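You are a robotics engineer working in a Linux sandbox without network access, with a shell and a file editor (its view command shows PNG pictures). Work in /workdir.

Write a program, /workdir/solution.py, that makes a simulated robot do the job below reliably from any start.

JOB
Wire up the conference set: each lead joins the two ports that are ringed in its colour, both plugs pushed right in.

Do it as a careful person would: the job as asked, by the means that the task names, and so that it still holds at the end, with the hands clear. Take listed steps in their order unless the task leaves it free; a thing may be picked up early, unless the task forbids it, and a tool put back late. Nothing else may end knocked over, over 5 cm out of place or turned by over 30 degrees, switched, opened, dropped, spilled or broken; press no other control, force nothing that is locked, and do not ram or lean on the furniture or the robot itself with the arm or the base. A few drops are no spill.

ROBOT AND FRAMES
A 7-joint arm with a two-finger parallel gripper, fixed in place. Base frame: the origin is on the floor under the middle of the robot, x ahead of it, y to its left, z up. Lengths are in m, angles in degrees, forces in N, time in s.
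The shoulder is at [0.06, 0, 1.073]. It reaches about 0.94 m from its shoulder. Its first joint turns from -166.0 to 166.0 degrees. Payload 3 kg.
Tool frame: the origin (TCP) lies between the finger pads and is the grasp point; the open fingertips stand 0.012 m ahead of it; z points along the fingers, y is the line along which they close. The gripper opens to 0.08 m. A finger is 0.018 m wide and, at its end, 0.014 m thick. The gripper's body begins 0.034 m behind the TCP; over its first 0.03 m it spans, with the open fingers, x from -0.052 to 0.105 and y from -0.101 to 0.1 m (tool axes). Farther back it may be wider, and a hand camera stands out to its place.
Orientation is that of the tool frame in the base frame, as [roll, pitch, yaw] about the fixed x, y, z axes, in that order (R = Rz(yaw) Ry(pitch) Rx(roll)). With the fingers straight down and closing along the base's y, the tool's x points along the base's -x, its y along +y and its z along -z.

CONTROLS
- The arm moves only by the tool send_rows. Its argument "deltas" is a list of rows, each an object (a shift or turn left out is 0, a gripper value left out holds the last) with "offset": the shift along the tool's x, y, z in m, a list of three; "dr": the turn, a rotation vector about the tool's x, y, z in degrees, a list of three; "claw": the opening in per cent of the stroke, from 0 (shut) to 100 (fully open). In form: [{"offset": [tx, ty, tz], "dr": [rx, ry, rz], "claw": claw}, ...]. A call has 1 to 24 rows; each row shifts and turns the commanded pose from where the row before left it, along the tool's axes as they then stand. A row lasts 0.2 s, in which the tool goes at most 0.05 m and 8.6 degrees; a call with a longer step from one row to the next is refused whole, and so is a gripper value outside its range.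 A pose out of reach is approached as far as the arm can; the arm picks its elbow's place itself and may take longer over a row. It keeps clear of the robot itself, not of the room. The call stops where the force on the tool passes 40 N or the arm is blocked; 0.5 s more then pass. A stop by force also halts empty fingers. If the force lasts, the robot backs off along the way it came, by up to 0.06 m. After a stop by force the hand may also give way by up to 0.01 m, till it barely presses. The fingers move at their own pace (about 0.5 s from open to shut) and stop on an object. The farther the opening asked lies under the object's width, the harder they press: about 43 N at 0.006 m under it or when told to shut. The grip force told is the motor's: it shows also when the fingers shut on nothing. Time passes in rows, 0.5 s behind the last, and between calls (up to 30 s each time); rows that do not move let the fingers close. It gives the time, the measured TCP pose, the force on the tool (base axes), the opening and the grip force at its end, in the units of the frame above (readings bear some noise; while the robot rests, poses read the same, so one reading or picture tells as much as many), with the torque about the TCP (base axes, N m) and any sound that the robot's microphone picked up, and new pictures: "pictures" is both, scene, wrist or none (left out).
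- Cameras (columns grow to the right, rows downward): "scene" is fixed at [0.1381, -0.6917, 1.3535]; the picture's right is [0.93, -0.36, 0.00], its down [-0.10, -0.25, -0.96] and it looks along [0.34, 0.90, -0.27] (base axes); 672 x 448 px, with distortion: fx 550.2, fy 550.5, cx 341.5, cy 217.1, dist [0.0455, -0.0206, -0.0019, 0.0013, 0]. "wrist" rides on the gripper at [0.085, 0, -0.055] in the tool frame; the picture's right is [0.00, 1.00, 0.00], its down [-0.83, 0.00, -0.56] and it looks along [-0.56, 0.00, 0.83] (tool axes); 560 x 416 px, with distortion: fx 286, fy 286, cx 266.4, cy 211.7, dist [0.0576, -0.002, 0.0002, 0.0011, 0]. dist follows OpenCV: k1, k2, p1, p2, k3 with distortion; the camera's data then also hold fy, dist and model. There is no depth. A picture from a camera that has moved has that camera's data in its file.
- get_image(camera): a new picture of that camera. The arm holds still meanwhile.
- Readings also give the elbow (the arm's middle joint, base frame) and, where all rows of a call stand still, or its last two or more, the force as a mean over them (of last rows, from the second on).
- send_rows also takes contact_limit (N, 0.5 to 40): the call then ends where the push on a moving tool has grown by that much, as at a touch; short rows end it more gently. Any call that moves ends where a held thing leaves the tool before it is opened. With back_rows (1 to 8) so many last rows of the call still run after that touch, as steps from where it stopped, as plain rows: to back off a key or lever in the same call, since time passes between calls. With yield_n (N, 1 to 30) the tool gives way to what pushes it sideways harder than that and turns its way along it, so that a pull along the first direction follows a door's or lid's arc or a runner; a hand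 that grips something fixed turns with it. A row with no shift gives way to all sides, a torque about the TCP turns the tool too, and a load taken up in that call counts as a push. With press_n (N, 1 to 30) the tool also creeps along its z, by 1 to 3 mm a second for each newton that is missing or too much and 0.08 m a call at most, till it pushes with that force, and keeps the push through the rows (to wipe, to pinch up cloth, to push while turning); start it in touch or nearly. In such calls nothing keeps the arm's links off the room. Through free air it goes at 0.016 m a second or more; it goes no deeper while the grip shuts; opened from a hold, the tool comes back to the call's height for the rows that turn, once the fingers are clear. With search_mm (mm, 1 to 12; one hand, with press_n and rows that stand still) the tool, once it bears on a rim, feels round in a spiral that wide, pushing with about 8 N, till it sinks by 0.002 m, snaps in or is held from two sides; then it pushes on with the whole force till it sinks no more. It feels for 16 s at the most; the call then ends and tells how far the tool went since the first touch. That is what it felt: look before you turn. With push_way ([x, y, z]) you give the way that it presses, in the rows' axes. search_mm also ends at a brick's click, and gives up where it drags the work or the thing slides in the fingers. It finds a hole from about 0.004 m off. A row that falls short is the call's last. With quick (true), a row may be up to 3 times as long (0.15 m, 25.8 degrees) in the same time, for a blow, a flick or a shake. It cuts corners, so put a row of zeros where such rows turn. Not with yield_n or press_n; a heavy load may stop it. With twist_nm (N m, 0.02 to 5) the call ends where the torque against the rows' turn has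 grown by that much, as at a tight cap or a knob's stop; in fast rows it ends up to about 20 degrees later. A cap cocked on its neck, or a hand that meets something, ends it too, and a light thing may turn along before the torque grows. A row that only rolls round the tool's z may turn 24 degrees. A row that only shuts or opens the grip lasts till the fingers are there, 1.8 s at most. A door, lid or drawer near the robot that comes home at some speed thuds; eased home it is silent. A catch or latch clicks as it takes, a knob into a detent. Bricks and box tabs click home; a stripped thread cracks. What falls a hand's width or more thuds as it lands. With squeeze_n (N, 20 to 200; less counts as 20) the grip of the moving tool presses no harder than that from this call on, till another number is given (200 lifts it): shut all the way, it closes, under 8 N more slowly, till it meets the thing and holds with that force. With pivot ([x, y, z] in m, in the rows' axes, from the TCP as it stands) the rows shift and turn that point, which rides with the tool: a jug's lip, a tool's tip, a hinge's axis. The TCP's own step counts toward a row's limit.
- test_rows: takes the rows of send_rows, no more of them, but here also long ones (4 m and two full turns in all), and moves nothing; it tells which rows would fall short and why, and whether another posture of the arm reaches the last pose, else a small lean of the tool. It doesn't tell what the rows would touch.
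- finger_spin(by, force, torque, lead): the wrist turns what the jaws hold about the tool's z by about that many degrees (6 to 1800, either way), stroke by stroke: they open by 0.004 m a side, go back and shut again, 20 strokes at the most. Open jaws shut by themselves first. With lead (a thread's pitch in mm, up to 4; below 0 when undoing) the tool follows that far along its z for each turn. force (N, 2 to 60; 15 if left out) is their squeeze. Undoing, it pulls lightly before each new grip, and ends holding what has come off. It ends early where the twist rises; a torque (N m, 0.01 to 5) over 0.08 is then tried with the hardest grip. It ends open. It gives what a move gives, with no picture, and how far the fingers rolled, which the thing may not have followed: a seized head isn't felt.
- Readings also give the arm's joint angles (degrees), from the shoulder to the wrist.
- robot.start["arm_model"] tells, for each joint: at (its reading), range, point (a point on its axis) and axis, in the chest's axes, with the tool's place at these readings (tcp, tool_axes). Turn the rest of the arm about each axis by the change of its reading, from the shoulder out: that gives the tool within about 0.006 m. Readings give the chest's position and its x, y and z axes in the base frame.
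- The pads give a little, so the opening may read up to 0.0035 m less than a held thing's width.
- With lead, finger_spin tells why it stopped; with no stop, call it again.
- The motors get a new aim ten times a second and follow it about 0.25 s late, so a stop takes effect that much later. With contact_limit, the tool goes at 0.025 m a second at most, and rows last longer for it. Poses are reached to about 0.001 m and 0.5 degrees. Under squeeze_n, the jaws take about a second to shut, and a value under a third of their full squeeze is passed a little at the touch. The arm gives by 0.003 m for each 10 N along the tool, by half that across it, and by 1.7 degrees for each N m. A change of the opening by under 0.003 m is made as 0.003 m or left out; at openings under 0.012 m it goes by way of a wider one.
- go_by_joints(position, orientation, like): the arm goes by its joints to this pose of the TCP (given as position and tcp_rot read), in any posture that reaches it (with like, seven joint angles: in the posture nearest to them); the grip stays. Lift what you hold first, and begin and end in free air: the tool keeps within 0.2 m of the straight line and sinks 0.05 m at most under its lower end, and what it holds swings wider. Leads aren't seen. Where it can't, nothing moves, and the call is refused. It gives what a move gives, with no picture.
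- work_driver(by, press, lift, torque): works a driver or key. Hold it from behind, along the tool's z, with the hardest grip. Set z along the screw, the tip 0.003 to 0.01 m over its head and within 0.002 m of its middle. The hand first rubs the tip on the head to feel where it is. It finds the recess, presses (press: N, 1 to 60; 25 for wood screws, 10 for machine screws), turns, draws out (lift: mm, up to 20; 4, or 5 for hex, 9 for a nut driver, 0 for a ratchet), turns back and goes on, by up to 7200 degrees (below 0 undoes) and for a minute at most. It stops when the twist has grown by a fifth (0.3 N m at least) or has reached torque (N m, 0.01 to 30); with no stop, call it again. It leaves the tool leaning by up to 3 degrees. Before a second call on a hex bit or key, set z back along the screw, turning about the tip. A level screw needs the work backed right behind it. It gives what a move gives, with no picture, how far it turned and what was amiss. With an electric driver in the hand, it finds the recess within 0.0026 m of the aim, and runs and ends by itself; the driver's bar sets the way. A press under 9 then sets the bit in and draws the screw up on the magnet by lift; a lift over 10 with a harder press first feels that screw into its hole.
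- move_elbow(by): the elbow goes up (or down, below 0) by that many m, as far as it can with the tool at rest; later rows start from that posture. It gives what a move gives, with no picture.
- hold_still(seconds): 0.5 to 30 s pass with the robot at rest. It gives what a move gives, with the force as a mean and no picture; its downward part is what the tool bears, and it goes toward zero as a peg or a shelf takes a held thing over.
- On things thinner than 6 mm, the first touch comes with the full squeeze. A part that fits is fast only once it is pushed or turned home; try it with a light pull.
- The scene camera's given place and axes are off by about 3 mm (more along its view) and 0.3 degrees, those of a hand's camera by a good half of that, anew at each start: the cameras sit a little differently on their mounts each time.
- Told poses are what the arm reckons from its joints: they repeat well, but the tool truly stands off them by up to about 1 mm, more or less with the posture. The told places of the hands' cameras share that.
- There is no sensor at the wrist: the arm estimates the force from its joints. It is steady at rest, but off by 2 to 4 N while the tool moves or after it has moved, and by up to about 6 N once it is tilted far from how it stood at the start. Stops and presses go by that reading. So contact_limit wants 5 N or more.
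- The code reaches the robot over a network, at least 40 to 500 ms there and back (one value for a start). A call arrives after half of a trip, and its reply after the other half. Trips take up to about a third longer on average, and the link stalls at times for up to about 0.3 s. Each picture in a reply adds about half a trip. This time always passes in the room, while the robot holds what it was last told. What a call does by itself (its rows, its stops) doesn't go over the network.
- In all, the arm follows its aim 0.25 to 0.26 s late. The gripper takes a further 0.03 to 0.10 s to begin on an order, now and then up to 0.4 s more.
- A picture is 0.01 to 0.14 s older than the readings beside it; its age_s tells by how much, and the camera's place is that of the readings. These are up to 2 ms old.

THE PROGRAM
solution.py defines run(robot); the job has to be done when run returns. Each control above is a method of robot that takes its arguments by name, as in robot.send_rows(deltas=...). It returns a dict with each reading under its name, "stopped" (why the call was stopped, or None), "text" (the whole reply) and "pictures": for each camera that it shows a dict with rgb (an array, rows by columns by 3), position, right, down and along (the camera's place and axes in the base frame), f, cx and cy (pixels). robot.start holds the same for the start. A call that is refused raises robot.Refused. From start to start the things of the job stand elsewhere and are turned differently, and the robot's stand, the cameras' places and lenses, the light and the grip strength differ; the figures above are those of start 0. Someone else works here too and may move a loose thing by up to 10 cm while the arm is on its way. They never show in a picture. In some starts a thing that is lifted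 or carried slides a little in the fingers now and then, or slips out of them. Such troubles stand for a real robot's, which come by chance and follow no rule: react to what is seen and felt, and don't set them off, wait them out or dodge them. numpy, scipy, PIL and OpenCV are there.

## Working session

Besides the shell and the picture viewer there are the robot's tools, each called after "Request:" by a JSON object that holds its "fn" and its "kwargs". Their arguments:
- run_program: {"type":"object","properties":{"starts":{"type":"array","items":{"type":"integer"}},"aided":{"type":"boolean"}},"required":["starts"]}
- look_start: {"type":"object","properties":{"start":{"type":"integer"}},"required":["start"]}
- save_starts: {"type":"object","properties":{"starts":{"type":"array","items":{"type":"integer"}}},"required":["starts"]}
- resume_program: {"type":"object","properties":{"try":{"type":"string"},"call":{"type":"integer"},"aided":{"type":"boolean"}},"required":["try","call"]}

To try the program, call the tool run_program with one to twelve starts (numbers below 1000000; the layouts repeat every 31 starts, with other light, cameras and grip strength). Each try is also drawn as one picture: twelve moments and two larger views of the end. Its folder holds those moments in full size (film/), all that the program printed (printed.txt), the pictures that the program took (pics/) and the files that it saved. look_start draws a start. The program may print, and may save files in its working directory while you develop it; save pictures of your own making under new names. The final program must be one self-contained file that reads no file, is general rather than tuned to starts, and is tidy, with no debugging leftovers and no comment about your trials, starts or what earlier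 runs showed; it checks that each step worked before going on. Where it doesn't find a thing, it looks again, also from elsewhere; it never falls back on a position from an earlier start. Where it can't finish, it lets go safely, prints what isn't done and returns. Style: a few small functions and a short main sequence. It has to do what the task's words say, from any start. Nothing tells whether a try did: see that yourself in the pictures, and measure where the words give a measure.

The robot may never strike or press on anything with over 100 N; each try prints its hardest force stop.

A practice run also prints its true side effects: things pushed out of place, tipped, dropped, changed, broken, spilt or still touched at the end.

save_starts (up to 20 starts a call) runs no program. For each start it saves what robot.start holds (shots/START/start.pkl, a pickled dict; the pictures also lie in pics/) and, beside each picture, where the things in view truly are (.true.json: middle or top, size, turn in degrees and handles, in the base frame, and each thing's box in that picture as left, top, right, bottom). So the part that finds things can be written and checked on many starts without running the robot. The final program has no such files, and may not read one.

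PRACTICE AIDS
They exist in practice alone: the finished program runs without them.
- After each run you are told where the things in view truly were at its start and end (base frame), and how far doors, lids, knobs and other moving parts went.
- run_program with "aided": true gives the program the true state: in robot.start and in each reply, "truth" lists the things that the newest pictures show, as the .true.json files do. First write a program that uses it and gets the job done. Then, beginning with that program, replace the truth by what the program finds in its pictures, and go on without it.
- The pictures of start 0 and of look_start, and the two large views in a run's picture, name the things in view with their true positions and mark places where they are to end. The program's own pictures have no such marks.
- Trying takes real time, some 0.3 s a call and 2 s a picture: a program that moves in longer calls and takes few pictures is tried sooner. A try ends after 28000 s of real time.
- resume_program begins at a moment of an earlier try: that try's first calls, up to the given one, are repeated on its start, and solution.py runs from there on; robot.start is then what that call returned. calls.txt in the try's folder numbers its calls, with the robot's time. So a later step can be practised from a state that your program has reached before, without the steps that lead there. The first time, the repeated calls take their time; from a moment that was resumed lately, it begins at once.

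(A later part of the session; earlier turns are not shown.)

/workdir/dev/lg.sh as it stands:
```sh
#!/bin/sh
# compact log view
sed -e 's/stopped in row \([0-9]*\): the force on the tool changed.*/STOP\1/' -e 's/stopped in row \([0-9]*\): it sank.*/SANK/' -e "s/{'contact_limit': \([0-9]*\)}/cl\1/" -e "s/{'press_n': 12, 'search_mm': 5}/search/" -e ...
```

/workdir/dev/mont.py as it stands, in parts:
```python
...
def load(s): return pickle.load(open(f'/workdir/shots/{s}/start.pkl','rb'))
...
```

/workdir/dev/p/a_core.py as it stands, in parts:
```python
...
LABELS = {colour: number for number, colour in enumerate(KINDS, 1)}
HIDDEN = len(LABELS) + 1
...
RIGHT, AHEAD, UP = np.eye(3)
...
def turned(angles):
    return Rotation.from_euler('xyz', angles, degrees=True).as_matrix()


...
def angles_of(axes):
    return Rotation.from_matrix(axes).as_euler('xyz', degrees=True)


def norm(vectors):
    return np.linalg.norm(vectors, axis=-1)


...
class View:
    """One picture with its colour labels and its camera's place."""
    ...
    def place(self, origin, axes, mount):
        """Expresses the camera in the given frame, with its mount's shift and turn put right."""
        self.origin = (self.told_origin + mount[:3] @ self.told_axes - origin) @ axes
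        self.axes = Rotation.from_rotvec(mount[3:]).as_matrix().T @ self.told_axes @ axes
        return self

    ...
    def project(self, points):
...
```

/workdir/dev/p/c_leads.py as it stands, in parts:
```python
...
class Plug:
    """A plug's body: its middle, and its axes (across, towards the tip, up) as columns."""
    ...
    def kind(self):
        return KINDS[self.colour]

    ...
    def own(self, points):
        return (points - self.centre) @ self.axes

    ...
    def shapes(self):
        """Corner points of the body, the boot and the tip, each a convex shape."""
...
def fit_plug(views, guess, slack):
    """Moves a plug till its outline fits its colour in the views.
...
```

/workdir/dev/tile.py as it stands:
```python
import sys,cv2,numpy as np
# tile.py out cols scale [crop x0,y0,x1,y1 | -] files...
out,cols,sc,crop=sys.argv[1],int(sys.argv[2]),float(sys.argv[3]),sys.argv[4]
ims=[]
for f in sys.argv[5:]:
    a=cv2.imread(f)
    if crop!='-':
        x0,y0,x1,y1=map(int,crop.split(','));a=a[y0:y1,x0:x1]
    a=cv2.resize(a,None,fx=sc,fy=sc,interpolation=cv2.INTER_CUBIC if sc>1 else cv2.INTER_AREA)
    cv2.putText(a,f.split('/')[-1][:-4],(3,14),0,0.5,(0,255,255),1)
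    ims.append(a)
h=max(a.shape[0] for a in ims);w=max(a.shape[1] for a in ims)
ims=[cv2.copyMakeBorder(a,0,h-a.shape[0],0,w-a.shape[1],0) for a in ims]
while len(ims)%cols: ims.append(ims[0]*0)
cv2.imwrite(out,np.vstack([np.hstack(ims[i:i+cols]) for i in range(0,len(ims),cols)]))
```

```bash
cd /workdir; sh dev/lg.sh runs/012_start1/log.txt | sed -n '1,78p;128,146p;203,235p' | grep -v "cl\(12\|8\|15\) " | sed 's/stopped in row \([0-9]*\): the force on the tool passed its limit at \([0-9]*\).*/LIMIT \2/'; grep -h "search_mm" runs/012_*/log.txt | grep -v "it sank" | cut -c60-520 | head -5
```

```text
frame [0.6421 0.2941 0.9271] [0.0 0.0 -48.6] mount (1.2 1.5 1.8) [0.1 0.1 -0.0] # 36
g(-295.2 -0.2 48.0)[27.0 0.0] r(-170.1 0.1 47.9)[22.0 0.0] g(-61.2 0.1 48.0)[10.0 0.0] r(-13.0 0.1 48.0)[10.0 0.0] b(35.0 0.0 47.8)[10.0 0.0] y(82.9 0.0 48.0)[10.0 0.0] p(131.1 -0.1 48.1)[10.0 0.0] b(
== connect the yellow port of the hub (2.5,) #36 t52
  found #50 (37.7 -94.8 6.5) [0.0 0.0 91.6] T-e (-0.4 -0.8 -1.6) pitch 0 yaw 92
  grasp None
  nudge cost 0.36 hook tilt 20 at (41.7 -75.6 19.4) by (0.0 -30.4 0.0) plan 0
     #56 cl7 (42.0 -75.0 19.6) F [0.0 0.5 1.9] op 0.0    
  found #64 (42.0 -125.3 6.5) [0.0 0.0 105.3] T-e (-0.1 -0.8 -1.6) pitch 0 yaw 106
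  grasp cost 0.09 open 31 at (46.4 -124.1 14.9) [10.0 0.0 105.3]
    fit #66 d (-0.3 0.4 -0.0) [0.0 0.0 0.4] match 0.97 pitch 0.0 T-e (0.2 -0.4 -1.6) pitch 0 yaw 106
  pick_up True op 17.9 plan 1
    fit #75 d (-0.4 0.4 0.2) [2.6 0.0 0.0] match 0.97 pitch 2.6 T-e (0.3 -0.4 -1.2) pitch -4 yaw 1
    held same T-e (-0.1 -0.0 -1.1) pitch -4 yaw 1 nominal pitch -0.0 sample 1
  start tip (0.0 -3.0 0.3) [-0.0 -0.0 0.3]
     #78 cl7 (83.6 -25.4 55.9) F [-0.5 -3.7 -1.7] op 18.1    
     #79 cl24 (83.4 -19.0 56.4) F [1.1 -3.2 0.8] op 17.9 snap STOP14
  push_in True tip (0.5 12.8 -0.5) snap
== result the yellow port of the hub True
== connect the purple port of its device (2.5,) #82 t136
  found #88 (332.7 -86.1 8.7) [-2.6 0.0 -74.5] T-e (-0.1 0.6 -1.8) pitch 2 yaw -74
  grasp None
  nudge cost 0.61 hook tilt 20 at (325.0 -68.3 19.4) by (0.0 -43.0 0.0) plan 2
     #94 cl7 (324.7 -68.4 19.1) F [-0.6 0.2 1.7] op 0.0    
  found #102 (336.4 -125.1 8.2) [-2.1 0.0 -77.1] T-e (0.1 0.1 -1.3) pitch 2 yaw -76
  grasp cost 0.27 open 25 at (327.6 -127.1 21.4) [24.9 0.0 -77.1]
    fit #104 d (-0.1 -0.4 -0.0) [0.0 0.0 0.9] match 0.93 pitch -2.0 T-e (0.5 0.1 -1.3) pitch 2 yaw -76
  pick_up True op 12.0 plan 3
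    fit #113 d (-0.1 0.2 -1.6) [5.0 0.0 0.0] match 0.85 pitch 4.8 T-e (0.1 1.3 -0.1) pitch 0 yaw 1
    held CORRECTED T-e (0.6 1.4 -1.7) pitch 0 yaw 1 nominal pitch -0.1 sample 2
  start tip (-0.3 -2.9 0.6) [0.4 -22.2 0.1]
     #118 cl7 (469.6 -32.3 61.7) F [-0.0 0.6 1.5] op 12.0  STOP9
     #119 search (467.7 -29.0 63.3) F [5.0 -4.4 0.1] op 12.0   clock: 212.6|position: [0.9297, -0.0759, 0.9904]|tcp_rot: [-154.8, 20.0, -129.7]|force: [0.0, -6.7, 0.1]|mean force: [-5.43, -4.18, 2.22]
     #120 cl24 (468.1 -28.5 64.1) F [-0.5 -1.7 3.6] op 12.0  STOP10
     #121 cl36 (468.8 -23.8 62.7) F [4.3 4.0 2.1] op 12.0  STOP15
  push_in False tip (0.2 9.1 0.5) 
    fit #124 d (-0.2 0.0 -1.6) [7.5 0.0 0.0] match 0.78 pitch 7.5 T-e (0.4 2.1 -0.2) pitch -4 yaw -1
    held NONE T-e (0.8 2.1 -1.8) pitch -4 yaw -1 nominal pitch 0.0 sample 3
     #126 cl7 (326.9 -126.0 23.8) F [-1.2 0.4 1.9] op 11.8    
  found #140 (343.8 -121.2 6.5) [0.0 0.0 -24.0] T-e (0.4 0.3 -0.6) pitch 3 yaw -24
  grasp cost 0.27 open 25 at (339.9 -129.9 19.3) [27.0 0.0 -24.0]
    fit #142 d (0.1 0.3 -0.0) [0.0 0.0 -0.3] match 0.93 pitch 0.0 T-e (0.2 0.1 -0.6) pitch 3 yaw -24
  pick_up True op 12.0 plan 4
    fit #151 d (0.1 -1.4 -0.1) [5.3 0.0 0.0] match 0.90 pitch 5.5 T-e (-0.2 2.0 0.4) pitch 2 yaw -0
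    held CORRECTED T-e (-0.1 0.7 0.3) pitch 2 yaw -0 nominal pitch 0.3 sample 4
  start tip (-0.3 -3.2 -0.8) [0.1 -21.9 0.0]
     #156 cl7 (469.8 -33.4 59.7) F [-1.8 0.2 1.4] op 12.0  STOP8
     #157 search (468.7 -29.3 63.1) F [0.6 1.0 2.1] op 12.0  SANK
     #158 cl24 (468.7 -29.2 63.3) F [0.1 -2.2 2.5] op 12.0  STOP9
  push_in False tip (-0.3 2.5 1.5) 
    fit #161 d (0.4 -1.3 -0.2) [8.2 0.0 0.1] match 0.89 pitch 8.0 T-e (-0.6 2.3 0.3) pitch 0 yaw -0
    held CORRECTED T-e (-0.2 1.0 0.3) pitch 0 yaw -0 nominal pitch -0.2 sample 5
  start tip (-0.8 -2.7 0.4) [0.2 -22.2 -0.1]
     #166 cl7 (469.0 -31.4 62.3) F [-1.2 2.0 1.0] op 12.0  STOP10
     #167 search (469.3 -28.9 63.4) F [-2.0 0.6 1.9] op 12.0  SANK
     #168 cl24 (469.6 -28.9 63.6) F [-5.0 -3.3 3.8] op 12.0  STOP9
  push_in False tip (0.1 2.5 1.7) 
     #172 cl7 (340.0 -129.8 22.0) F [-1.0 2.3 2.2] op 12.0    
  found #186 (345.4 -120.3 6.5) [0.0 0.0 -11.1] T-e (0.2 -0.6 -0.6) pitch 3 yaw -11
  grasp cost 0.27 open 25 at (343.5 -129.6 19.3) [27.0 0.0 -11.1]
    fit #188 d (0.2 0.3 -0.0) [0.0 0.0 -0.6] match 0.92 pitch 0.0 T-e (-0.0 -0.8 -0.5) pitch 3 yaw -11
  pick_up True op 12.2 plan 5
    fit #196 d (-0.2 -1.2 0.8) [0.0 0.0 -0.0] match 0.94 pitch 0.0 T-e (0.5 1.3 -0.7) pitch 2 yaw -0
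    held same T-e (0.0 0.0 0.0) pitch 2 yaw -0 nominal pitch 0.0 sample 6
  start tip (0.8 -3.1 -0.6) [-0.1 -22.1 -0.3]
     #201 cl7 (470.7 -33.9 58.1) F [-1.3 -0.3 2.1] op 12.0  STOP6
     #202 search (469.4 -28.2 60.3) F [-0.7 -0.0 0.7] op 12.0  SANK
     #203 cl24 (469.9 -27.7 60.5) F [-1.5 -0.8 1.8] op 12.2  STOP10
     #204 cl36 (470.8 -24.1 60.3) F [-5.2 -4.1 2.1] op 12.2 snap LIMIT 40
  push_in True tip (1.0 8.8 -0.3) snap
== result the purple port of its device True
  pick_up True op 17.9 plan 10
    fit #317 d (-0.3 2.1 -0.5) [2.7 0.0 -0.0] match 0.94 pitch 2.8 T-e (0.4 -0.9 -1.3) pitch -2 yaw -0
    held same T-e (0.1 1.3 -1.8) pitch -2 yaw -0 nominal pitch 0.1 sample 10
  start tip (0.1 -2.7 0.1) [-0.1 0.0 0.1]
     #319 cl7 (235.4 -35.4 57.2) F [0.3 -0.7 1.2] op 17.9  STOP11
     #320 search (236.1 -33.1 60.3) F [-9.2 -8.9 -0.9] op 17.9   clock: 606.2|position: [0.7734, 0.0951, 0.9874]|tcp_rot: [178.5, 21.4, -138.5]|force: [-12.8, 1.0, -0.9]|mean force: [-5.69, -3.84, 1.1
     #321 cl24 (237.3 -31.8 61.1) F [-4.0 -4.4 1.1] op 18.1  LIMIT 41
     #322 cl36 (237.4 -31.5 61.5) F [-3.4 -3.4 0.6] op 18.1  LIMIT 40
  push_in False tip (1.6 4.2 2.7) 
    fit #325 d (-0.2 2.1 -1.8) [-1.9 0.0 0.1] match 0.96 pitch -2.2 T-e (0.2 -1.6 -0.1) pitch 3 yaw 1
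    held CORRECTED T-e (0.0 0.5 -1.9) pitch 3 yaw 1 nominal pitch -0.3 sample 11
  start tip (0.3 -3.3 -0.1) [-0.1 -0.3 0.1]
     #330 cl7 (235.3 -34.9 59.2) F [-1.7 -1.0 2.9] op 17.9  STOP15
     #331 search (236.5 -32.3 60.0) F [-3.2 -2.5 2.0] op 17.9  SANK
     #332 cl24 (236.6 -28.0 60.3) F [-5.8 -21.3 3.7] op 17.9 snap   
  push_in True tip (0.8 10.1 -0.0) snap
== result the blue port of its device True
== connect the blue port of the hub (2.5,) #335 t648
  pick_up True op 11.7 plan 16
    fit #459 d (-0.5 4.5 -1.1) [5.7 0.0 0.0] match 0.86 pitch 5.8 T-e (0.3 -3.9 0.6) pitch 0 yaw 1
    held CORRECTED T-e (-0.2 0.6 -0.5) pitch 0 yaw 1 nominal pitch 0.1 sample 15
  start tip (0.1 -3.4 -0.5) [-0.4 -0.2 -0.2]
     #464 cl7 (-294.9 -42.5 65.1) F [1.4 -0.3 2.5] op 11.7    
     #465 cl24 (-295.6 -37.6 64.2) F [2.1 -1.5 1.4] op 11.7  STOP14
     #466 cl36 (-295.1 -34.4 64.0) F [0.9 -2.8 3.6] op 11.8  LIMIT 40
  push_in False tip (0.4 13.9 -0.8) 
    fit #469 d (-0.1 1.1 -0.5) [5.8 0.0 0.0] match 0.94 pitch 5.7 T-e (0.3 -3.8 0.2) pitch -2 yaw -0
    held CORRECTED T-e (0.2 -2.7 -0.3) pitch -2 yaw -0 nominal pitch -0.1 sample 16
  start tip (-0.3 -2.9 0.5) [-0.1 -0.3 0.1]
     #474 cl7 (-295.0 -39.6 63.6) F [0.4 0.8 0.4] op 11.7    
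     #475 cl24 (-295.4 -33.4 63.5) F [-0.8 1.2 1.1] op 11.5  STOP15
     #476 cl36 (-295.1 -32.2 62.9) F [-0.6 -1.4 2.0] op 11.7  LIMIT 41
  push_in False tip (0.2 13.3 0.2) 
     #480 cl7 (-380.3 -96.9 22.2) F [-0.3 1.3 1.3] op 11.5    
  found #490 (-392.9 -89.2 6.5) [0.0 0.0 66.4] T-e (-0.7 -0.4 -1.6) pitch 0 yaw 67
  grasp cost 0.34 open 25 at (-378.8 -96.2 17.8) [27.0 -4.0 66.4]
    fit #492 d (0.1 -0.4 -0.0) [0.1 0.0 -1.0] match 0.93 pitch 0.1 T-e (-1.1 -0.3 -1.6) pitch 0 yaw 67
  pick_up True op 11.8 plan 17
    fit #501 d (-0.1 3.0 -0.4) [2.8 0.0 0.1] match 0.92 pitch 2.7 T-e (-0.8 -3.1 -0.1) pitch 0 yaw 2
    held same T-e (-0.9 -0.1 -0.5) pitch 0 yaw 2 nominal pitch -0.1 sample 17
  start tip (0.2 -3.0 -0.3) [-0.1 0.1 -0.1]
     #505 cl7 (-294.6 -40.9 59.4) F [-0.9 -0.7 0.7] op 11.8  STOP15
     #506 search (-295.4 -34.6 62.2) F [0.6 -10.3 6.2] op 11.7   clock: 984.3|position: [0.4208, 0.4928, 0.9893]|tcp_rot: [-178.9, 25.4, -138.4]|force: [-7.3, -7.3, 6.2]|mean force: [-5.47, -4.32, 0.8
     #507 cl24 (-295.4 -29.6 60.5) F [4.6 -30.8 6.6] op 11.8 snap   
  push_in True tip (0.2 14.7 -0.7) snap
== result the green port of its device True
END calls 511 real 1240 clock 994 from 17:23:16
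) F [5.0 -4.4 0.1] op 12.0   clock: 212.6|position: [0.9297, -0.0759, 0.9904]|tcp_rot: [-154.8, 20.0, -129.7]|force: [0.0, -6.7, 0.1]|mean force: [-5.43, -4.18, 2.22]|torque: [-0.33, 0.24, -0.18]|opening: 0.012|grip_force: 40.7|joint angles: [8.5, 56.2, -23.4, 58.2, 28.2, 38.0, -63.0]|elbow: [0.366, 0.0128, 1.186]|joints allow a turn about the tool's z of:  [0.001, 0.0038, 0.0016]
) F [-9.2 -8.9 -0.9] op 17.9   clock: 606.2|position: [0.7734, 0.0951, 0.9874]|tcp_rot: [178.5, 21.4, -138.5]|force: [-12.8, 1.0, -0.9]|mean force: [-5.69, -3.84, 1.16]|torque: [-0.23, 0.14, 0.34]|opening: 0.0179|grip_force: 40.0|joint angles: [-2.1, 27.5, 8.9, 98.4, 15.4, 38.9, -47.3]|elbow: [0.2789, 0.0051, 1.316]|joints allow a turn about the tool's z of:  [0.0023, 0.001, 0.0031]
2) F [0.6 -10.3 6.2] op 11.7   clock: 984.3|position: [0.4208, 0.4928, 0.9893]|tcp_rot: [-178.9, 25.4, -138.4]|force: [-7.3, -7.3, 6.2]|mean force: [-5.47, -4.32, 0.81]|torque: [-0.27, 0.05, -0.13]|opening: 0.0117|grip_force: 39.7|joint angles: [0.7, 14.8, 52.6, 127.0, -43.3, 24.1, 45.4]|elbow: [0.188, 0.0669, 1.366]|joints allow a turn about the tool's z of: [0.004, 0.0042, 0.0026]
) F [4.3 -4.0 -2.5] op 12.0   clock: 198.7|position: [0.7971, -0.0774, 0.9869]|tcp_rot: [-179.3, 7.9, -137.3]|force: [-0.1, -5.9, -2.5]|mean force: [-6.84, -3.36, -0.8]|torque: [-0.26, 0.01, -0.07]|opening: 0.012|grip_force: 39.5|joint angles: [-2.0, 36.2, -6.8, 80.3, 11.2, 58.5, -55.4]|elbow: [0.3122, -0.0191, 1.2801]|joints allow a turn about the tool's z  [0.0028, 0.0019, 0.0008]
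 F [-9.7 -8.8 -6.6] op 18.0   clock: 407.6|position: [0.631, 0.0967, 0.9881]|tcp_rot: [-179.0, 20.1, -136.5]|force: [-13.0, 1.4, -6.6]|mean force: [-7.03, -3.88, -0.6]|torque: [-0.21, 0.09, 0.19]|opening: 0.018|grip_force: 38.9|joint angles: [20.7, 5.4, -12.0, 130.4, 24.1, 29.2, -54.0]|elbow: [0.169, 0.0229, 1.38]|joints allow a turn about the tool's z of: [ [0.0021, 0.0006, 0.0028]
```

```bash
cd /workdir/dev; cat > pk.py <<'E'
import re,sys,glob,numpy as np
v=lambda s:np.array(s.split(),float)
for f in sorted(sum([glob.glob(f'../runs/{a}/log.txt') for a in sys.argv[1:]],[])):
    print(f);ev=None
    for l in open(f):
        if l.startswith('== connect'): name=l.split()[3][0]+('H' if 'hub' in l else 'D')
        m=re.search(r'held (\w+) .*TRUE-est \((.*?)\) pitch (\S+)',l)
        if m: held=m.group(1)[:4]+' z%s p%d'%(m.group(2).split()[2],-int(m.group(3)))
        if 'start tip' in l: ev=[]
        elif ev is not None and l.strip().startswith('#'):
            ev.append((('S' if 'it sank' in l else 's') if 'search' in l else re.search(r"limit': (\d+)",l).group(1) if 'limit\':' in l else '-',v(re.search(r'\((.*?)\)',l).group(1)),'snap' in l))
        elif ev and 'push_in' in l:
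            off=v(re.search(r'\((.*?)\)',l).group(1))-ev[-1][1]
            print('  ',name,'OK ' if 'True' in l else 'BAD',' '.join('%s(%.1f %.1f %.1f)%s'%(k,*(p+off),'*'*s) for k,p,s in ev),'|',held);ev=None
E
python3 pk.py '012_*'
```

```text
../runs/012_start1/log.txt
   yH OK  7(0.7 6.4 -1.0) 24(0.5 12.8 -0.5)* | same z-1.1 p4
   pD BAD 7(1.0 0.6 -0.5) s(-0.9 3.9 1.1) 24(-0.5 4.4 1.9) 36(0.2 9.1 0.5) | CORR z-1.7 p0
   pD BAD 7(0.8 -1.7 -2.1) S(-0.3 2.4 1.3) 24(-0.3 2.5 1.5) | CORR z0.3 p-2
   pD BAD 7(-0.5 0.0 0.4) S(-0.2 2.5 1.5) 24(0.1 2.5 1.7) | CORR z0.3 p0
   pD OK  7(0.9 -1.0 -2.5) S(-0.4 4.7 -0.3) 24(0.1 5.2 -0.1) 36(1.0 8.8 -0.3)* | same z0.0 p-2
   pH OK  7(0.2 5.3 -1.0) 24(0.3 9.9 -1.1)* | same z-0.0 p0
   rH OK  7(-0.2 5.7 -0.3) 24(0.3 12.2 -0.3)* | same z-0.3 p0
   gH OK  7(0.4 6.1 0.1) 24(0.4 12.5 0.2)* | same z-1.6 p0
   bD BAD 7(-0.4 0.3 -1.6) s(0.3 2.6 1.5) 24(1.5 3.9 2.3) 36(1.6 4.2 2.7) | same z-1.8 p2
   bD OK  7(-0.5 3.2 -1.1) S(0.7 5.8 -0.3) 24(0.8 10.1 0.0)* | CORR z-1.9 p-3
   bH OK  7(-0.4 2.8 -0.6) S(0.6 8.0 0.3)* | same z-0.6 p0
   yD OK  7(-0.1 0.4 -1.2) S(0.4 11.1 -0.4)* | same z-0.5 p3
   rD OK  7(0.8 3.6 -0.1) S(1.1 9.1 -0.2) 24(0.5 13.2 -0.6)* | same z-0.7 p0
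   gD BAD 7(0.6 5.8 0.3) 24(-0.1 10.7 -0.6) 36(0.4 13.9 -0.8) | CORR z-0.5 p0
   gD BAD 7(0.3 5.9 0.9) 24(-0.1 12.1 0.8) 36(0.2 13.3 0.2) | CORR z-0.3 p2
   gD OK  7(1.0 3.4 -1.8) s(0.2 9.7 1.0) 24(0.2 14.7 -0.7)* | same z-0.5 p0
../runs/012_start10/log.txt
   yH OK  7(0.9 6.0 -0.1) 24(0.8 12.2 0.1)* | same z-0.9 p0
   pD OK  7(0.5 1.2 0.1) s(0.8 5.1 0.9) 24(0.9 8.5 1.2)* | same z-0.6 p0
   pH OK  7(1.2 2.8 -0.2) S(0.5 4.4 0.9) 24(0.7 9.1 0.7)* | same z-1.1 p0
   rH OK  7(0.6 6.2 0.2) 24(0.7 12.6 0.5)* | same z-1.1 p1
   gH OK  7(1.0 6.4 0.3) 24(1.2 12.9 0.1)* | same z-0.9 p0
   bD BAD 7(0.3 3.8 -0.7) S(1.0 5.7 1.6) 24(1.4 6.7 1.3) 36(1.5 10.3 0.8) | CORR z-1.0 p0
   bD BAD 7(-0.8 -1.1 -1.2) s(0.3 2.1 1.8) 24(1.4 3.8 3.9) 36(2.0 5.6 4.2) | same z-1.1 p-1
   bD BAD 7(-0.9 0.1 -0.6) s(0.5 2.3 5.5) 24(0.8 2.7 7.9) | same z-1.2 p0
   bD OK  7(1.5 -0.1 -0.8) S(-0.3 2.2 -0.4) 24(0.2 3.7 -0.2) 36(1.1 7.6 -0.1)* | same z-1.7 p0
   bH OK  7(0.0 1.2 -0.5) S(1.1 3.6 -0.4) 24(1.2 8.4 -0.2)* | same z-0.5 p0
   yD OK  7(0.6 0.2 0.4) S(0.6 6.2 -0.2) 24(0.7 6.5 0.0) 36(1.2 11.4 0.5)* | same z-1.2 p0
   rD OK  7(0.8 2.4 -1.8) S(1.1 8.1 0.0) 24(1.2 8.2 0.2) 36(0.9 13.2 -0.7)* | same z-0.9 p0
   gD OK  7(0.6 3.5 0.2) S(0.8 10.1 0.9) 24(0.7 11.4 0.5) 36(0.9 16.5 -0.8)* | CORR z-0.9 p0
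../runs/012_start13/log.txt
   yH OK  7(0.1 3.8 -0.8) S(0.3 7.9 -0.4) 24(0.2 13.1 0.2)* | CORR z-1.2 p4
   pD OK  7(0.2 2.1 -0.7) s(0.1 5.0 0.2) 24(-0.1 9.5 0.4)* | same z-1.6 p2
   pH OK  7(0.3 2.3 -1.1) S(0.3 10.8 -1.1)* | same z-0.6 p3
   rH OK  7(0.1 3.8 -0.5) S(0.3 8.5 -0.6) 24(0.4 13.7 -0.6)* | same z-0.7 p0
   gH OK  7(0.0 4.4 -0.5) S(0.1 9.0 -0.7) 24(0.2 14.1 -0.8)* | same z-1.0 p0
   bD OK  7(1.1 1.2 -1.2) S(-0.6 4.5 0.9) 24(0.2 8.7 0.9)* | CORR z-0.4 p4
   bH OK  7(-0.4 0.2 -0.1) S(-0.1 2.7 0.1) 24(0.1 7.5 -0.1)* | same z-1.2 p0
   yD OK  7(-0.1 2.7 -0.8) S(-0.7 8.7 -0.1) 24(-0.4 9.6 0.1) 36(-0.3 13.4 -0.1)* | same z-0.8 p0
   gD OK  7(-0.8 3.7 -0.6) S(0.2 8.7 0.6) 24(-0.4 9.4 0.5) 36(-0.7 13.9 0.0)* | same z-0.4 p0
../runs/012_start2/log.txt
   yH OK  7(-0.1 4.9 0.3) 24(0.1 11.7 0.4)* | same z-0.3 p0
   pD OK  7(-0.6 2.4 -1.0) s(0.0 5.5 0.3) 24(0.1 8.9 0.2)* | same z0.5 p1
   pH OK  7(-0.6 1.9 -0.3) S(0.4 4.4 0.2) 24(0.3 9.0 0.1)* | same z0.4 p0
   rH BAD 7(0.2 2.7 -1.3) S(-0.6 8.2 -0.5) 24(-0.4 9.3 -0.2) 36(-0.2 11.7 -0.4) | same z0.6 p0
   rH OK  7(-0.2 2.7 -1.3) S(-0.7 8.1 -0.2) 24(-0.5 9.1 -0.1) 36(-0.2 13.0 -0.6)* | same z0.1 p-1
   gH OK  7(0.0 6.5 -0.2) 24(0.1 13.2 0.0)* | same z0.2 p0
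   bD OK  7(0.6 1.0 -1.4) S(-0.6 6.1 0.2) 24(-0.1 7.8 0.1)* | same z0.2 p0
   bH BAD 7(0.0 -2.0 -0.3) S(-0.3 0.6 1.0) | CORR z-1.0 p3
   bH BAD 7(0.1 -2.3 -0.3) S(-0.5 0.3 1.1) | CORR z-0.7 p4
   bH OK  7(0.0 0.8 -1.0) S(0.6 3.0 0.4) 24(0.3 5.0 0.7) 36(0.2 8.3 0.6)* | same z-0.5 p0
   yD OK  7(-0.6 2.1 -0.7) S(0.1 6.9 -0.4) 24(0.1 8.1 -0.1) 36(0.1 12.1 0.1)* | same z-0.3 p2
   rD OK  7(0.0 1.8 -1.6) S(-0.8 7.9 0.0) 24(-0.4 8.6 0.1) 36(-0.2 13.2 -0.7)* | same z-0.7 p0
   gD OK  7(0.2 6.0 1.4) 24(-0.3 15.7 -0.8) 36(-0.4 16.8 -1.3)* | CORR z-0.7 p0
../runs/012_start24/log.txt
   yH OK  7(-0.7 1.4 0.3) s(0.4 7.5 0.2) 24(0.5 12.8 -0.2)* | same z0.1 p-2
   pD OK  7(0.6 3.2 0.1) S(0.1 8.8 0.2)* | same z-0.4 p0
   pH OK  7(-0.2 3.2 -0.6) S(0.4 5.5 -0.1) 24(0.2 9.3 0.2)* | same z-0.9 p1
   rH OK  7(-0.2 3.6 -0.4) S(0.0 10.7 0.8) 24(0.0 14.8 0.9)* | same z-0.7 p0
   gH OK  7(0.2 6.3 -0.8) 24(0.2 13.1 -0.7)* | same z-1.6 p2
   bD OK  7(1.3 -0.1 -1.1) s(-0.2 3.3 -1.6) 24(0.0 9.2 -1.2)* | same z-0.4 p0
   bH OK  7(0.0 -0.9 -1.5) S(0.4 4.0 0.5) 24(0.6 4.9 0.7) 36(0.7 8.4 0.3)* | same z-1.0 p0
   yD OK  7(0.6 6.0 0.2) 24(0.8 12.6 0.3)* | same z-0.8 p0
   rD OK  7(0.5 3.4 -1.1) s(0.6 9.4 0.0) 24(0.5 11.0 0.2) 36(0.2 14.3 -0.4)* | same z-0.6 p0
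../runs/012_start7/log.txt
   yH OK  7(0.2 3.3 -0.2) S(0.5 7.8 0.1) 24(0.2 12.6 -0.2)* | same z0.6 p0
   pD OK  7(-0.2 1.0 -1.0) s(0.3 7.9 -0.1) 24(0.0 10.1 -0.2)* | same z0.8 p-2
   pH OK  7(-0.3 3.1 -0.5) S(0.5 4.6 -0.2) 24(0.2 10.1 -0.2)* | same z-0.0 p0
   rH OK  7(0.0 3.9 -0.1) S(0.2 7.9 0.1) 24(0.1 9.6 -0.2) 36(0.2 13.8 -0.5)* | same z0.7 p-2
   gH OK  7(-0.1 4.4 -0.5) S(0.1 8.7 -0.7) 24(0.0 12.7 -0.5)* | same z-0.0 p0
   bD OK  7(1.1 0.7 -0.5) s(-0.6 5.3 1.6) 24(0.1 9.7 1.5)* | same z0.0 p0
   bH OK  7(0.1 1.7 -1.2) S(-0.1 4.4 0.3) 24(0.1 8.6 0.3)* | same z0.2 p0
   yD OK  7(-0.5 2.5 -0.2) S(0.2 8.8 0.6) 24(-0.1 13.2 0.5)* | same z-0.5 p0
   rD OK  7(0.4 3.9 -1.2) S(0.1 13.6 -0.2)* | same z-0.1 p0
   gD OK  7(-0.0 6.0 0.3) 24(-0.6 13.7 -0.4) 36(-0.3 17.9 -1.4)* | CORR z-0.3 p0
```

```bash
cd /workdir/dev; cat > t12.py <<'E'
import sys,pickle,glob,json
exec(''.join(open('/workdir/dev/p/'+f).read() for f in('a_core.py','b_ports.py','c_leads.py','d_act.py')))
T=[];U=[]
for a in sys.argv[1:]:
    run,k=a.split(':')
    d=pickle.load(open(f'../runs/{run}/held_{int(k):03d}.pkl','rb'));v=View(d['pic']).place(d['origin'],d['axes'],d['mount']);h=d['held'];col=h['colour']
    g=Plug(col,d['pos']+d['rot']@h['centre'],d['rot']@h['axes'])
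    lab=v.labels.copy()
    c,r=v.project(g.centre).round().astype(int);v.labels[:r,c-15:c+16]=HIDDEN
    r=fit_plug([v],g,[0.002,0.002,0.002,6,0.2])
    print(a,col,(g.own(r.centre)*1e3).round(1),angles_of(g.axes.T@r.axes).round(1),r.match.round(2))
    x0,y0=c-42,255;K=3
    im=cv2.resize((255*(d['pic']['rgb'][y0:y0+125,x0:x0+85,::-1]/255.)**.6).astype(np.uint8),None,fx=K,fy=K,interpolation=cv2.INTER_CUBIC)
    m=cv2.resize(((lab==LABELS[col])[y0:y0+125,x0:x0+85]*200).astype(np.uint8),None,fx=K,fy=K,interpolation=cv2.INTER_NEAREST);m=cv2.cvtColor(m,8)
    for q,cc in((g,(0,255,0)),(r,(0,0,255))):
        for sh in q.shapes()[:1]:
            hh=cv2.convexHull(((v.project(sh)-[x0,y0]+.5)*K).astype(np.int32));cv2.polylines(m,[hh],True,cc)
    T.append(im);U.append(m)
cv2.imwrite('../viz/a.png',np.vstack([np.hstack(T),np.hstack(U)]))
E
python3 t12.py 012_start1:2 012_start1:4 012_start1:15 012_start7:10 012_start2:13 012_start2:8
```

```text
012_start1:2 purple [-0.1  0.2 -1.6] [5. 0. 0.] 0.85
012_start1:4 purple [ 0.1 -1.4 -0.1] [5.3 0.  0. ] 0.9
012_start1:15 green [-0.5  4.5 -1.1] [5.7 0.  0. ] 0.86
012_start7:10 green [-0.4  4.5 -1.6] [7.7 0.  0. ] 0.77
012_start2:13 green [-0.   4.5 -0.8] [ 5.2  0.  -0. ] 0.92
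012_start2:8 blue [-0.1 -1.1  0.5] [ 2.5  0.  -0. ] 0.97
```

View /workdir/viz/a.png

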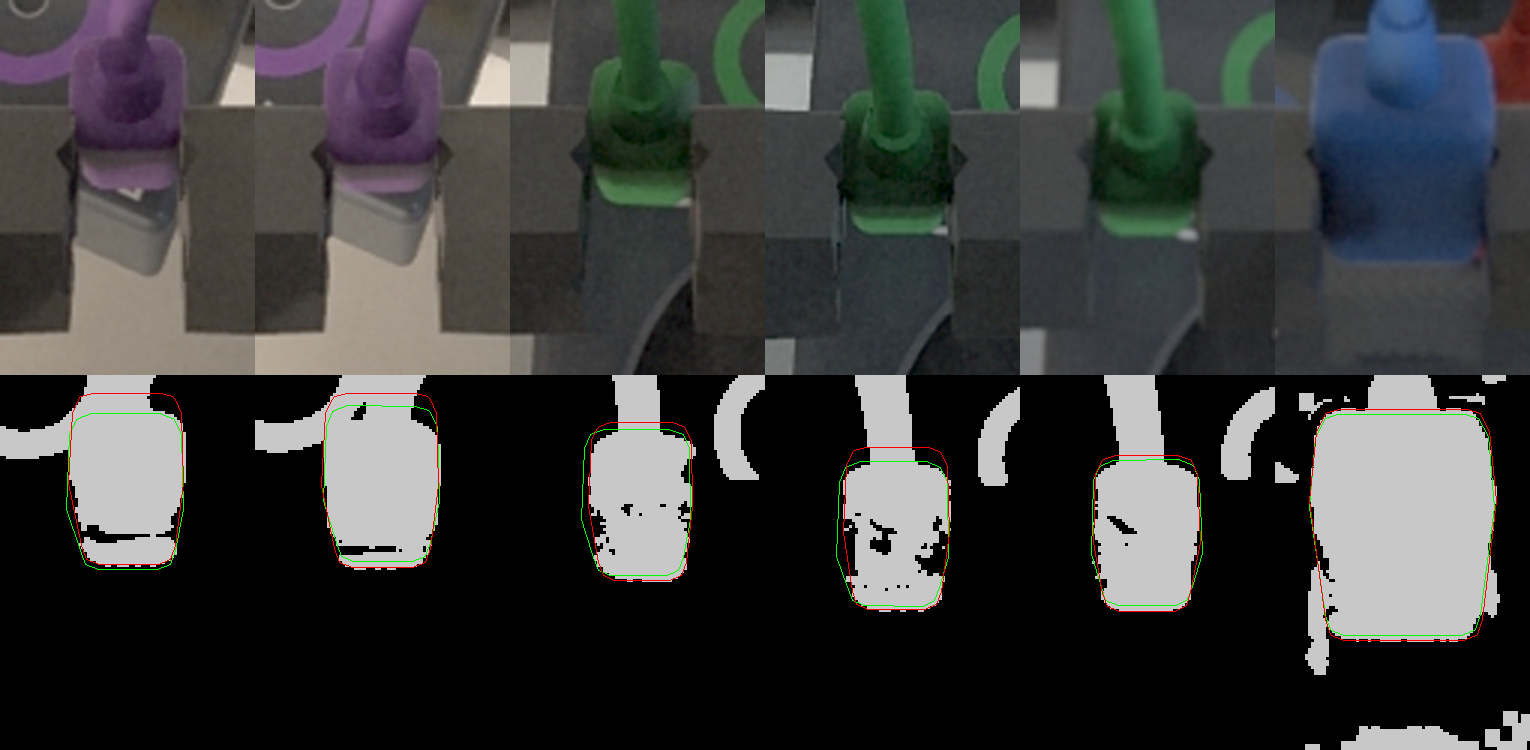

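```bash
cd /workdir/dev; cat > t13.py <<'E'
import sys,pickle,glob,json
exec(''.join(open('/workdir/dev/p/'+f).read() for f in('a_core.py','b_ports.py','c_leads.py','d_act.py')))
def true(d,g):
    best=None
    for q in d['truth'] or []:
        if q['name']==g.colour+' plug':
            yw=q['yaw']-angles_of(d['axes'])[2];pt=q['tilt']-90;a=turned([pt,0,yw])[:,1]
            ce=(np.array(q['centre'])-d['origin'])@d['axes']+a*(0.005-g.kind.tip/2)-(0.926-d['origin'][2])*UP*1
            if best is None or norm(ce-g.centre)<norm(best[0]-g.centre): best=(ce,pt)
    return best
R=[]
for f in sorted(sum([glob.glob(f'../runs/{a}/held_*.pkl') for a in sys.argv[1:]],[])):
    d=pickle.load(open(f,'rb'))
    if d['pos'][2]<.03: continue
    v=View(d['pic']).place(d['origin'],d['axes'],d['mount']);h=d['held'];col=h['colour']
    g=Plug(col,d['pos']+d['rot']@h['centre'],d['rot']@h['axes'])
    c,r=v.project(g.centre).round().astype(int);v.labels[:r,c-15:c+16]=HIDDEN
    r=fit_plug([v],g,[0.002,1e-5,0.002,3,0.2]);t=true(d,g)
    L=(15+g.kind.tip*1e3);p=angles_of(g.axes.T@r.axes)[0];z=g.own(r.centre)[2]*1e3
    tp=t[1]-angles_of(g.axes)[0];tz=g.own(t[0])[2]*1e3
    row=[np.degrees(np.arcsin(h['axes'][2,1])),p,tp,z,tz,z+L*np.radians(p),tz+L*np.radians(tp),r.match];R.append(row)
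    if abs(p)>2.5 or abs(tp)>2.5 or abs(row[5])>1.3 or r.match<.85: print(f[8:].replace('/held_',':')[:-4],col[0],'tilt %.0f pitch %.1f/%.0f z %.1f/%.1f tip %.1f/%.1f match %.2f'%tuple(row))
R=np.array(R)
for m in(R[:,0]<15,R[:,0]>=15): print(m.sum(),'pitch err',(R[m,1]-R[m,2]).mean().round(1),(R[m,1]-R[m,2]).std().round(1),'tip err',(R[m,5]-R[m,6]).mean().round(1),(R[m,5]-R[m,6]).std().round(1),'true tip sd',R[m,6].std().round(1))
E
python3 t13.py '011_*' '012_*'
```

```text
011_start0:017 r tilt 22 pitch -3.2/-2 z -0.0/-0.3 tip -1.7/-1.2 match 0.93
011_start4:005 p tilt 27 pitch 3.8/1 z -0.5/0.1 tip 1.1/0.3 match 0.94
012_start1:001 y tilt 10 pitch 2.2/4 z 0.4/-0.2 tip 1.5/1.8 match 0.97
012_start1:002 p tilt 27 pitch 3.8/0 z -1.4/-0.8 tip 0.3/-0.7 match 0.85
012_start1:003 p tilt 27 pitch 6.0/4 z -1.3/-0.9 tip 1.3/0.8 match 0.78
012_start1:004 p tilt 27 pitch 3.9/-2 z -0.0/1.3 tip 1.7/0.3 match 0.91
012_start1:005 p tilt 27 pitch 7.0/0 z -0.1/1.4 tip 2.9/1.4 match 0.89
012_start1:007 p tilt 10 pitch 1.5/0 z 1.0/1.1 tip 1.7/1.2 match 0.84
012_start1:009 g tilt 10 pitch -0.1/0 z 0.3/-0.5 tip 0.2/-0.5 match 0.85
012_start1:011 b tilt 22 pitch -2.8/-3 z -1.2/-0.9 tip -2.3/-2.0 match 0.93
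012_start1:013 y tilt 10 pitch 1.5/3 z 0.5/0.5 tip 1.2/1.8 match 0.96
012_start1:015 g tilt 27 pitch 2.5/-0 z 0.0/0.6 tip 1.3/0.5 match 0.80
012_start1:016 g tilt 27 pitch 4.3/2 z -0.1/0.6 tip 2.1/1.7 match 0.93
012_start10:002 p tilt 10 pitch 0.6/-0 z 0.3/0.4 tip 0.6/0.2 match 0.84
012_start10:003 p tilt 10 pitch 0.8/-0 z -0.5/-0.1 tip -0.1/-0.3 match 0.80
012_start10:009 b tilt 22 pitch -11.3/-13 z -2.7/-3.2 tip -7.4/-8.7 match 0.91
012_start10:014 g tilt 27 pitch 1.1/-0 z 0.0/0.1 tip 0.6/0.0 match 0.84
012_start13:001 y tilt 10 pitch 2.6/4 z 0.3/-0.6 tip 1.6/1.2 match 0.97
012_start13:006 b tilt 22 pitch 3.2/4 z 0.5/0.4 tip 1.9/2.1 match 0.97
012_start13:009 g tilt 27 pitch 1.3/-0 z 0.2/0.4 tip 0.9/0.3 match 0.83
012_start2:008 b tilt 10 pitch 3.2/3 z -0.1/-0.8 tip 1.3/0.5 match 0.97
012_start2:009 b tilt 10 pitch 3.4/4 z 0.0/-0.5 tip 1.5/1.2 match 0.97
012_start7:004 r tilt 10 pitch -2.6/-2 z 1.3/1.0 tip 0.0/-0.0 match 0.95
012_start7:010 g tilt 27 pitch 1.8/-0 z 0.0/0.4 tip 0.9/0.4 match 0.73
64 pitch err -0.4 0.7 tip err -0.0 0.4 true tip sd 0.5
43 pitch err 0.8 1.8 tip err 0.2 0.7 true tip sd 1.6
```

```bash
cd /workdir; for s in 13 24; do echo == $s; sh dev/lg.sh runs/012_start$s/log.txt | grep "connect\|found\|nudge\|grasp" | cut -c1-110 | head -52; done; cd dev; python3 tile.py ../viz/a.png 5 0.9 - ../runs/012_start13/plan_00*.png ../runs/012_start13/plan_01[0-4].png
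```

```text
== 13
== connect the yellow port of the hub (2.5,) #36 t58
  found #50 (-160.0 -102.2 6.5) [0.0 0.0 95.3] T-e (-0.9 0.6 -1.3) pitch 0 yaw 96
  grasp None
  nudge cost 0.30 hook tilt 20 at (-152.0 -82.2 19.4) by (0.0 -23.2 0.0) plan 0
  found #64 (-157.6 -124.2 6.5) [0.0 0.0 101.5] T-e (-0.5 0.3 -1.3) pitch 0 yaw 102
  grasp cost 0.09 open 31 at (-153.2 -123.3 14.9) [10.0 0.0 101.5]
== connect the purple port of its device (2.5,) #84 t161
  found #90 (133.5 -51.0 6.5) [0.0 0.0 -90.7] T-e (-0.1 0.8 -1.3) pitch 0 yaw -90
  grasp None
  nudge cost 1.09 hook tilt 30 at (125.5 -37.6 19.9) by (0.0 -74.0 0.0) plan 2
  found #101 (122.7 -127.1 6.5) [0.0 0.0 -105.9] T-e (0.6 0.3 -1.3) pitch 0 yaw -106
  grasp cost 0.26 open 25 at (117.0 -125.4 17.0) [16.0 -0.0 -105.9]
== connect the purple port of the hub (2.5,) #122 t251
  found #130 (-180.8 -65.0 6.5) [0.0 0.0 77.6] T-e (-0.2 -0.3 -1.3) pitch 0 yaw 78
  grasp None
  nudge cost 0.78 hook tilt 20 at (-176.9 -46.6 19.4) by (0.0 -63.4 0.0) plan 4
  found #144 (-177.4 -122.8 6.5) [0.0 0.0 86.7] T-e (0.1 -0.4 -1.3) pitch 0 yaw 87
  grasp cost 1.68 open 18 at (-177.4 -122.8 17.9) [10.0 0.0 86.7]
== connect the red port of the hub (2.5,) #162 t328
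  found #192 (-393.4 -80.0 6.5) [0.0 0.0 94.2] T-e (-0.8 0.4 -1.3) pitch 0 yaw 94
  grasp None
  nudge cost 0.48 hook tilt 20 at (-389.4 -63.3 19.4) by (0.0 -45.6 0.0) plan 6
  found #231 (-384.4 -125.7 6.5) [0.0 0.0 101.8] T-e (-1.2 0.2 -1.3) pitch 0 yaw 103
  grasp cost 0.09 open 25 at (-380.0 -124.8 14.9) [10.0 0.0 101.8]
== connect the green port of the hub (2.5,) #252 t505
  found #258 (-207.4 -162.6 6.5) [0.0 0.0 -89.0] T-e (0.1 0.0 -1.3) pitch 0 yaw -89
  grasp cost 0.09 open 25 at (-211.9 -162.7 14.9) [10.0 0.0 -89.0]
== connect the blue port of its device (2.5,) #279 t560
  found #285 (333.0 -147.1 6.5) [0.0 0.0 -87.2] T-e (0.4 1.1 -1.3) pitch 0 yaw -87
  grasp cost 0.09 open 31 at (320.2 -147.7 16.0) [22.0 0.0 -87.2]
== connect the blue port of the hub (2.5,) #306 t621
  found #314 (-115.1 -167.8 6.5) [0.0 0.0 38.9] T-e (0.5 0.2 -1.3) pitch 0 yaw 39
  grasp cost 0.86 open 31 at (-109.1 -175.2 14.9) [10.0 0.0 38.9]
== connect the yellow port of its device (2.5,) #334 t678
  found #340 (253.4 -74.0 6.5) [0.0 0.0 -54.4] T-e (-0.1 0.1 -1.3) pitch 0 yaw -55
  grasp None
  nudge cost 1.00 hook tilt 20 at (250.2 -49.2 19.4) by (15.0 -59.3 0.0) plan 11
  found #354 (277.3 -124.9 6.5) [0.0 0.0 -79.4] T-e (0.2 0.7 -1.3) pitch 0 yaw -79
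  grasp cost 1.72 open 24 at (277.8 -124.8 14.9) [10.0 0.0 -79.4]
== connect the red port of its device (2.5,) #374 t768
  found #380 (12.8 -33.6 13.1) [-14.9 0.0 -98.1] T-e (4.3 0.5 -2.7) pitch 23 yaw 87
  grasp None
  nudge None plan 13
== connect the green port of its device (2.5,) #380 t776
  found #388 (-611.7 -166.4 6.5) [0.0 0.0 92.8] T-e (-0.8 -0.8 -1.3) pitch 0 yaw 93
  grasp cost 0.09 open 25 at (-596.7 -165.7 16.3) [27.0 0.0 92.8]
== connect the red port of its device (4,) #410 t846
  found #416 (13.8 -33.7 12.1) [-13.9 -0.0 -98.9] T-e (3.4 0.6 -1.7) pitch 23 yaw 87
  grasp None
  nudge None plan 15
== connect the red port of its device (8,) #416 t856
  found #422 (13.6 -33.8 12.3) [-14.6 0.0 -98.5] T-e (3.6 0.7 -1.9) pitch 23 yaw 87
== 24
== connect the yellow port of the hub (2.5,) #38 t56
  found #48 (39.9 -24.4 6.5) [0.0 0.0 56.5] T-e (-0.9 0.1 -0.4) pitch 1 yaw 57
  grasp None
  nudge cost 4.25 hook tilt 30 at (71.9 -27.3 15.2) by (0.0 -112.5 0.0) plan 0
  found #62 (31.7 -113.8 6.5) [0.0 0.0 54.5] T-e (0.1 -0.3 -0.4) pitch 3 yaw 55
  grasp cost 0.27 open 31 at (35.8 -116.7 17.9) [10.0 0.0 54.5]
== connect the purple port of its device (2.5,) #83 t150
  found #89 (345.2 -56.2 6.5) [0.0 0.0 -64.8] T-e (0.7 -0.5 -1.4) pitch 0 yaw -66
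  grasp None
  nudge cost 1.09 hook tilt 20 at (338.0 -37.5 19.4) by (0.0 -75.1 0.0) plan 2
  found #100 (368.1 -116.5 6.5) [0.0 0.0 -76.8] T-e (0.7 -0.4 -1.4) pitch 0 yaw -77
  grasp cost 0.09 open 25 at (360.3 -118.3 16.3) [27.0 0.0 -76.8]
== connect the purple port of the hub (2.5,) #118 t220
  found #126 (120.7 -93.4 6.5) [0.0 0.0 82.1] T-e (-0.7 0.0 -1.4) pitch 0 yaw 83
  grasp None
  nudge cost 0.43 hook tilt 20 at (124.7 -75.9 19.4) by (0.0 -33.8 0.0) plan 4
  found #140 (124.0 -122.9 6.5) [0.0 0.0 90.8] T-e (0.1 -0.8 -1.4) pitch 0 yaw 91
  grasp cost 0.09 open 25 at (128.5 -122.8 14.9) [10.0 -0.0 90.8]
== connect the red port of the hub (2.5,) #161 t299
  found #179 (-39.6 -100.2 6.5) [0.0 0.0 -101.4] T-e (0.2 -0.6 -1.4) pitch 0 yaw -102
  grasp None
  nudge cost 0.31 hook tilt 20 at (-47.5 -81.9 19.4) by (0.0 -25.6 0.0) plan 6
  found #193 (-45.7 -124.8 6.5) [0.0 0.0 -109.0] T-e (0.1 -0.9 -1.4) pitch 0 yaw -109
  grasp cost 0.09 open 25 at (-50.0 -123.3 14.9) [10.0 0.0 -109.0]
== connect the green port of the hub (2.5,) #214 t402
  found #250 (-367.5 -140.8 6.5) [0.0 0.0 88.2] T-e (0.1 -0.9 -1.4) pitch 0 yaw 89
  grasp cost 0.09 open 25 at (-363.0 -141.0 14.9) [10.0 0.0 88.2]
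== connect the blue port of its device (2.5,) #271 t501
  found #277 (608.0 -159.6 6.5) [0.0 0.0 -89.7] T-e (0.6 -0.4 -1.4) pitch 0 yaw -89
  grasp cost 0.09 open 31 at (595.2 -159.6 16.0) [22.0 0.0 -89.7]
== connect the blue port of the hub (2.5,) #298 t564
  found #306 (141.8 -162.5 6.5) [0.0 0.0 40.7] T-e (-0.7 -0.1 -1.4) pitch 0 yaw 41
  grasp cost 0.09 open 31 at (144.7 -165.9 14.9) [10.0 0.0 40.7]
== connect the yellow port of its device (2.5,) #325 t620
  found #331 (499.3 -81.4 6.5) [0.0 0.0 -22.0] T-e (-0.2 -0.3 -1.4) pitch 0 yaw -21
  grasp cost 0.09 open 31 at (497.6 -85.5 14.9) [10.0 0.0 -22.0]
== connect the red port of its device (2.5,) #351 t661
  found #357 (-216.0 -78.1 6.5) [0.0 0.0 73.7] T-e (-0.9 -0.9 -1.4) pitch 0 yaw 75
  grasp None
  nudge cost 0.68 hook tilt 20 at (-212.1 -58.9 19.4) by (0.0 -51.3 0.0) plan 12
  found #368 (-213.5 -123.4 6.5) [0.0 0.0 88.8] T-e (-0.6 -0.3 -1.4) pitch 0 yaw 89
  grasp cost 0.09 open 25 at (-204.6 -123.6 16.0) [22.0 0.0 88.8]
== connect the green port of its device (2.5,) #390 t748
== connect the green port of its device (4,) #402 t766
== connect the green port of its device (8,) #414 t791
```

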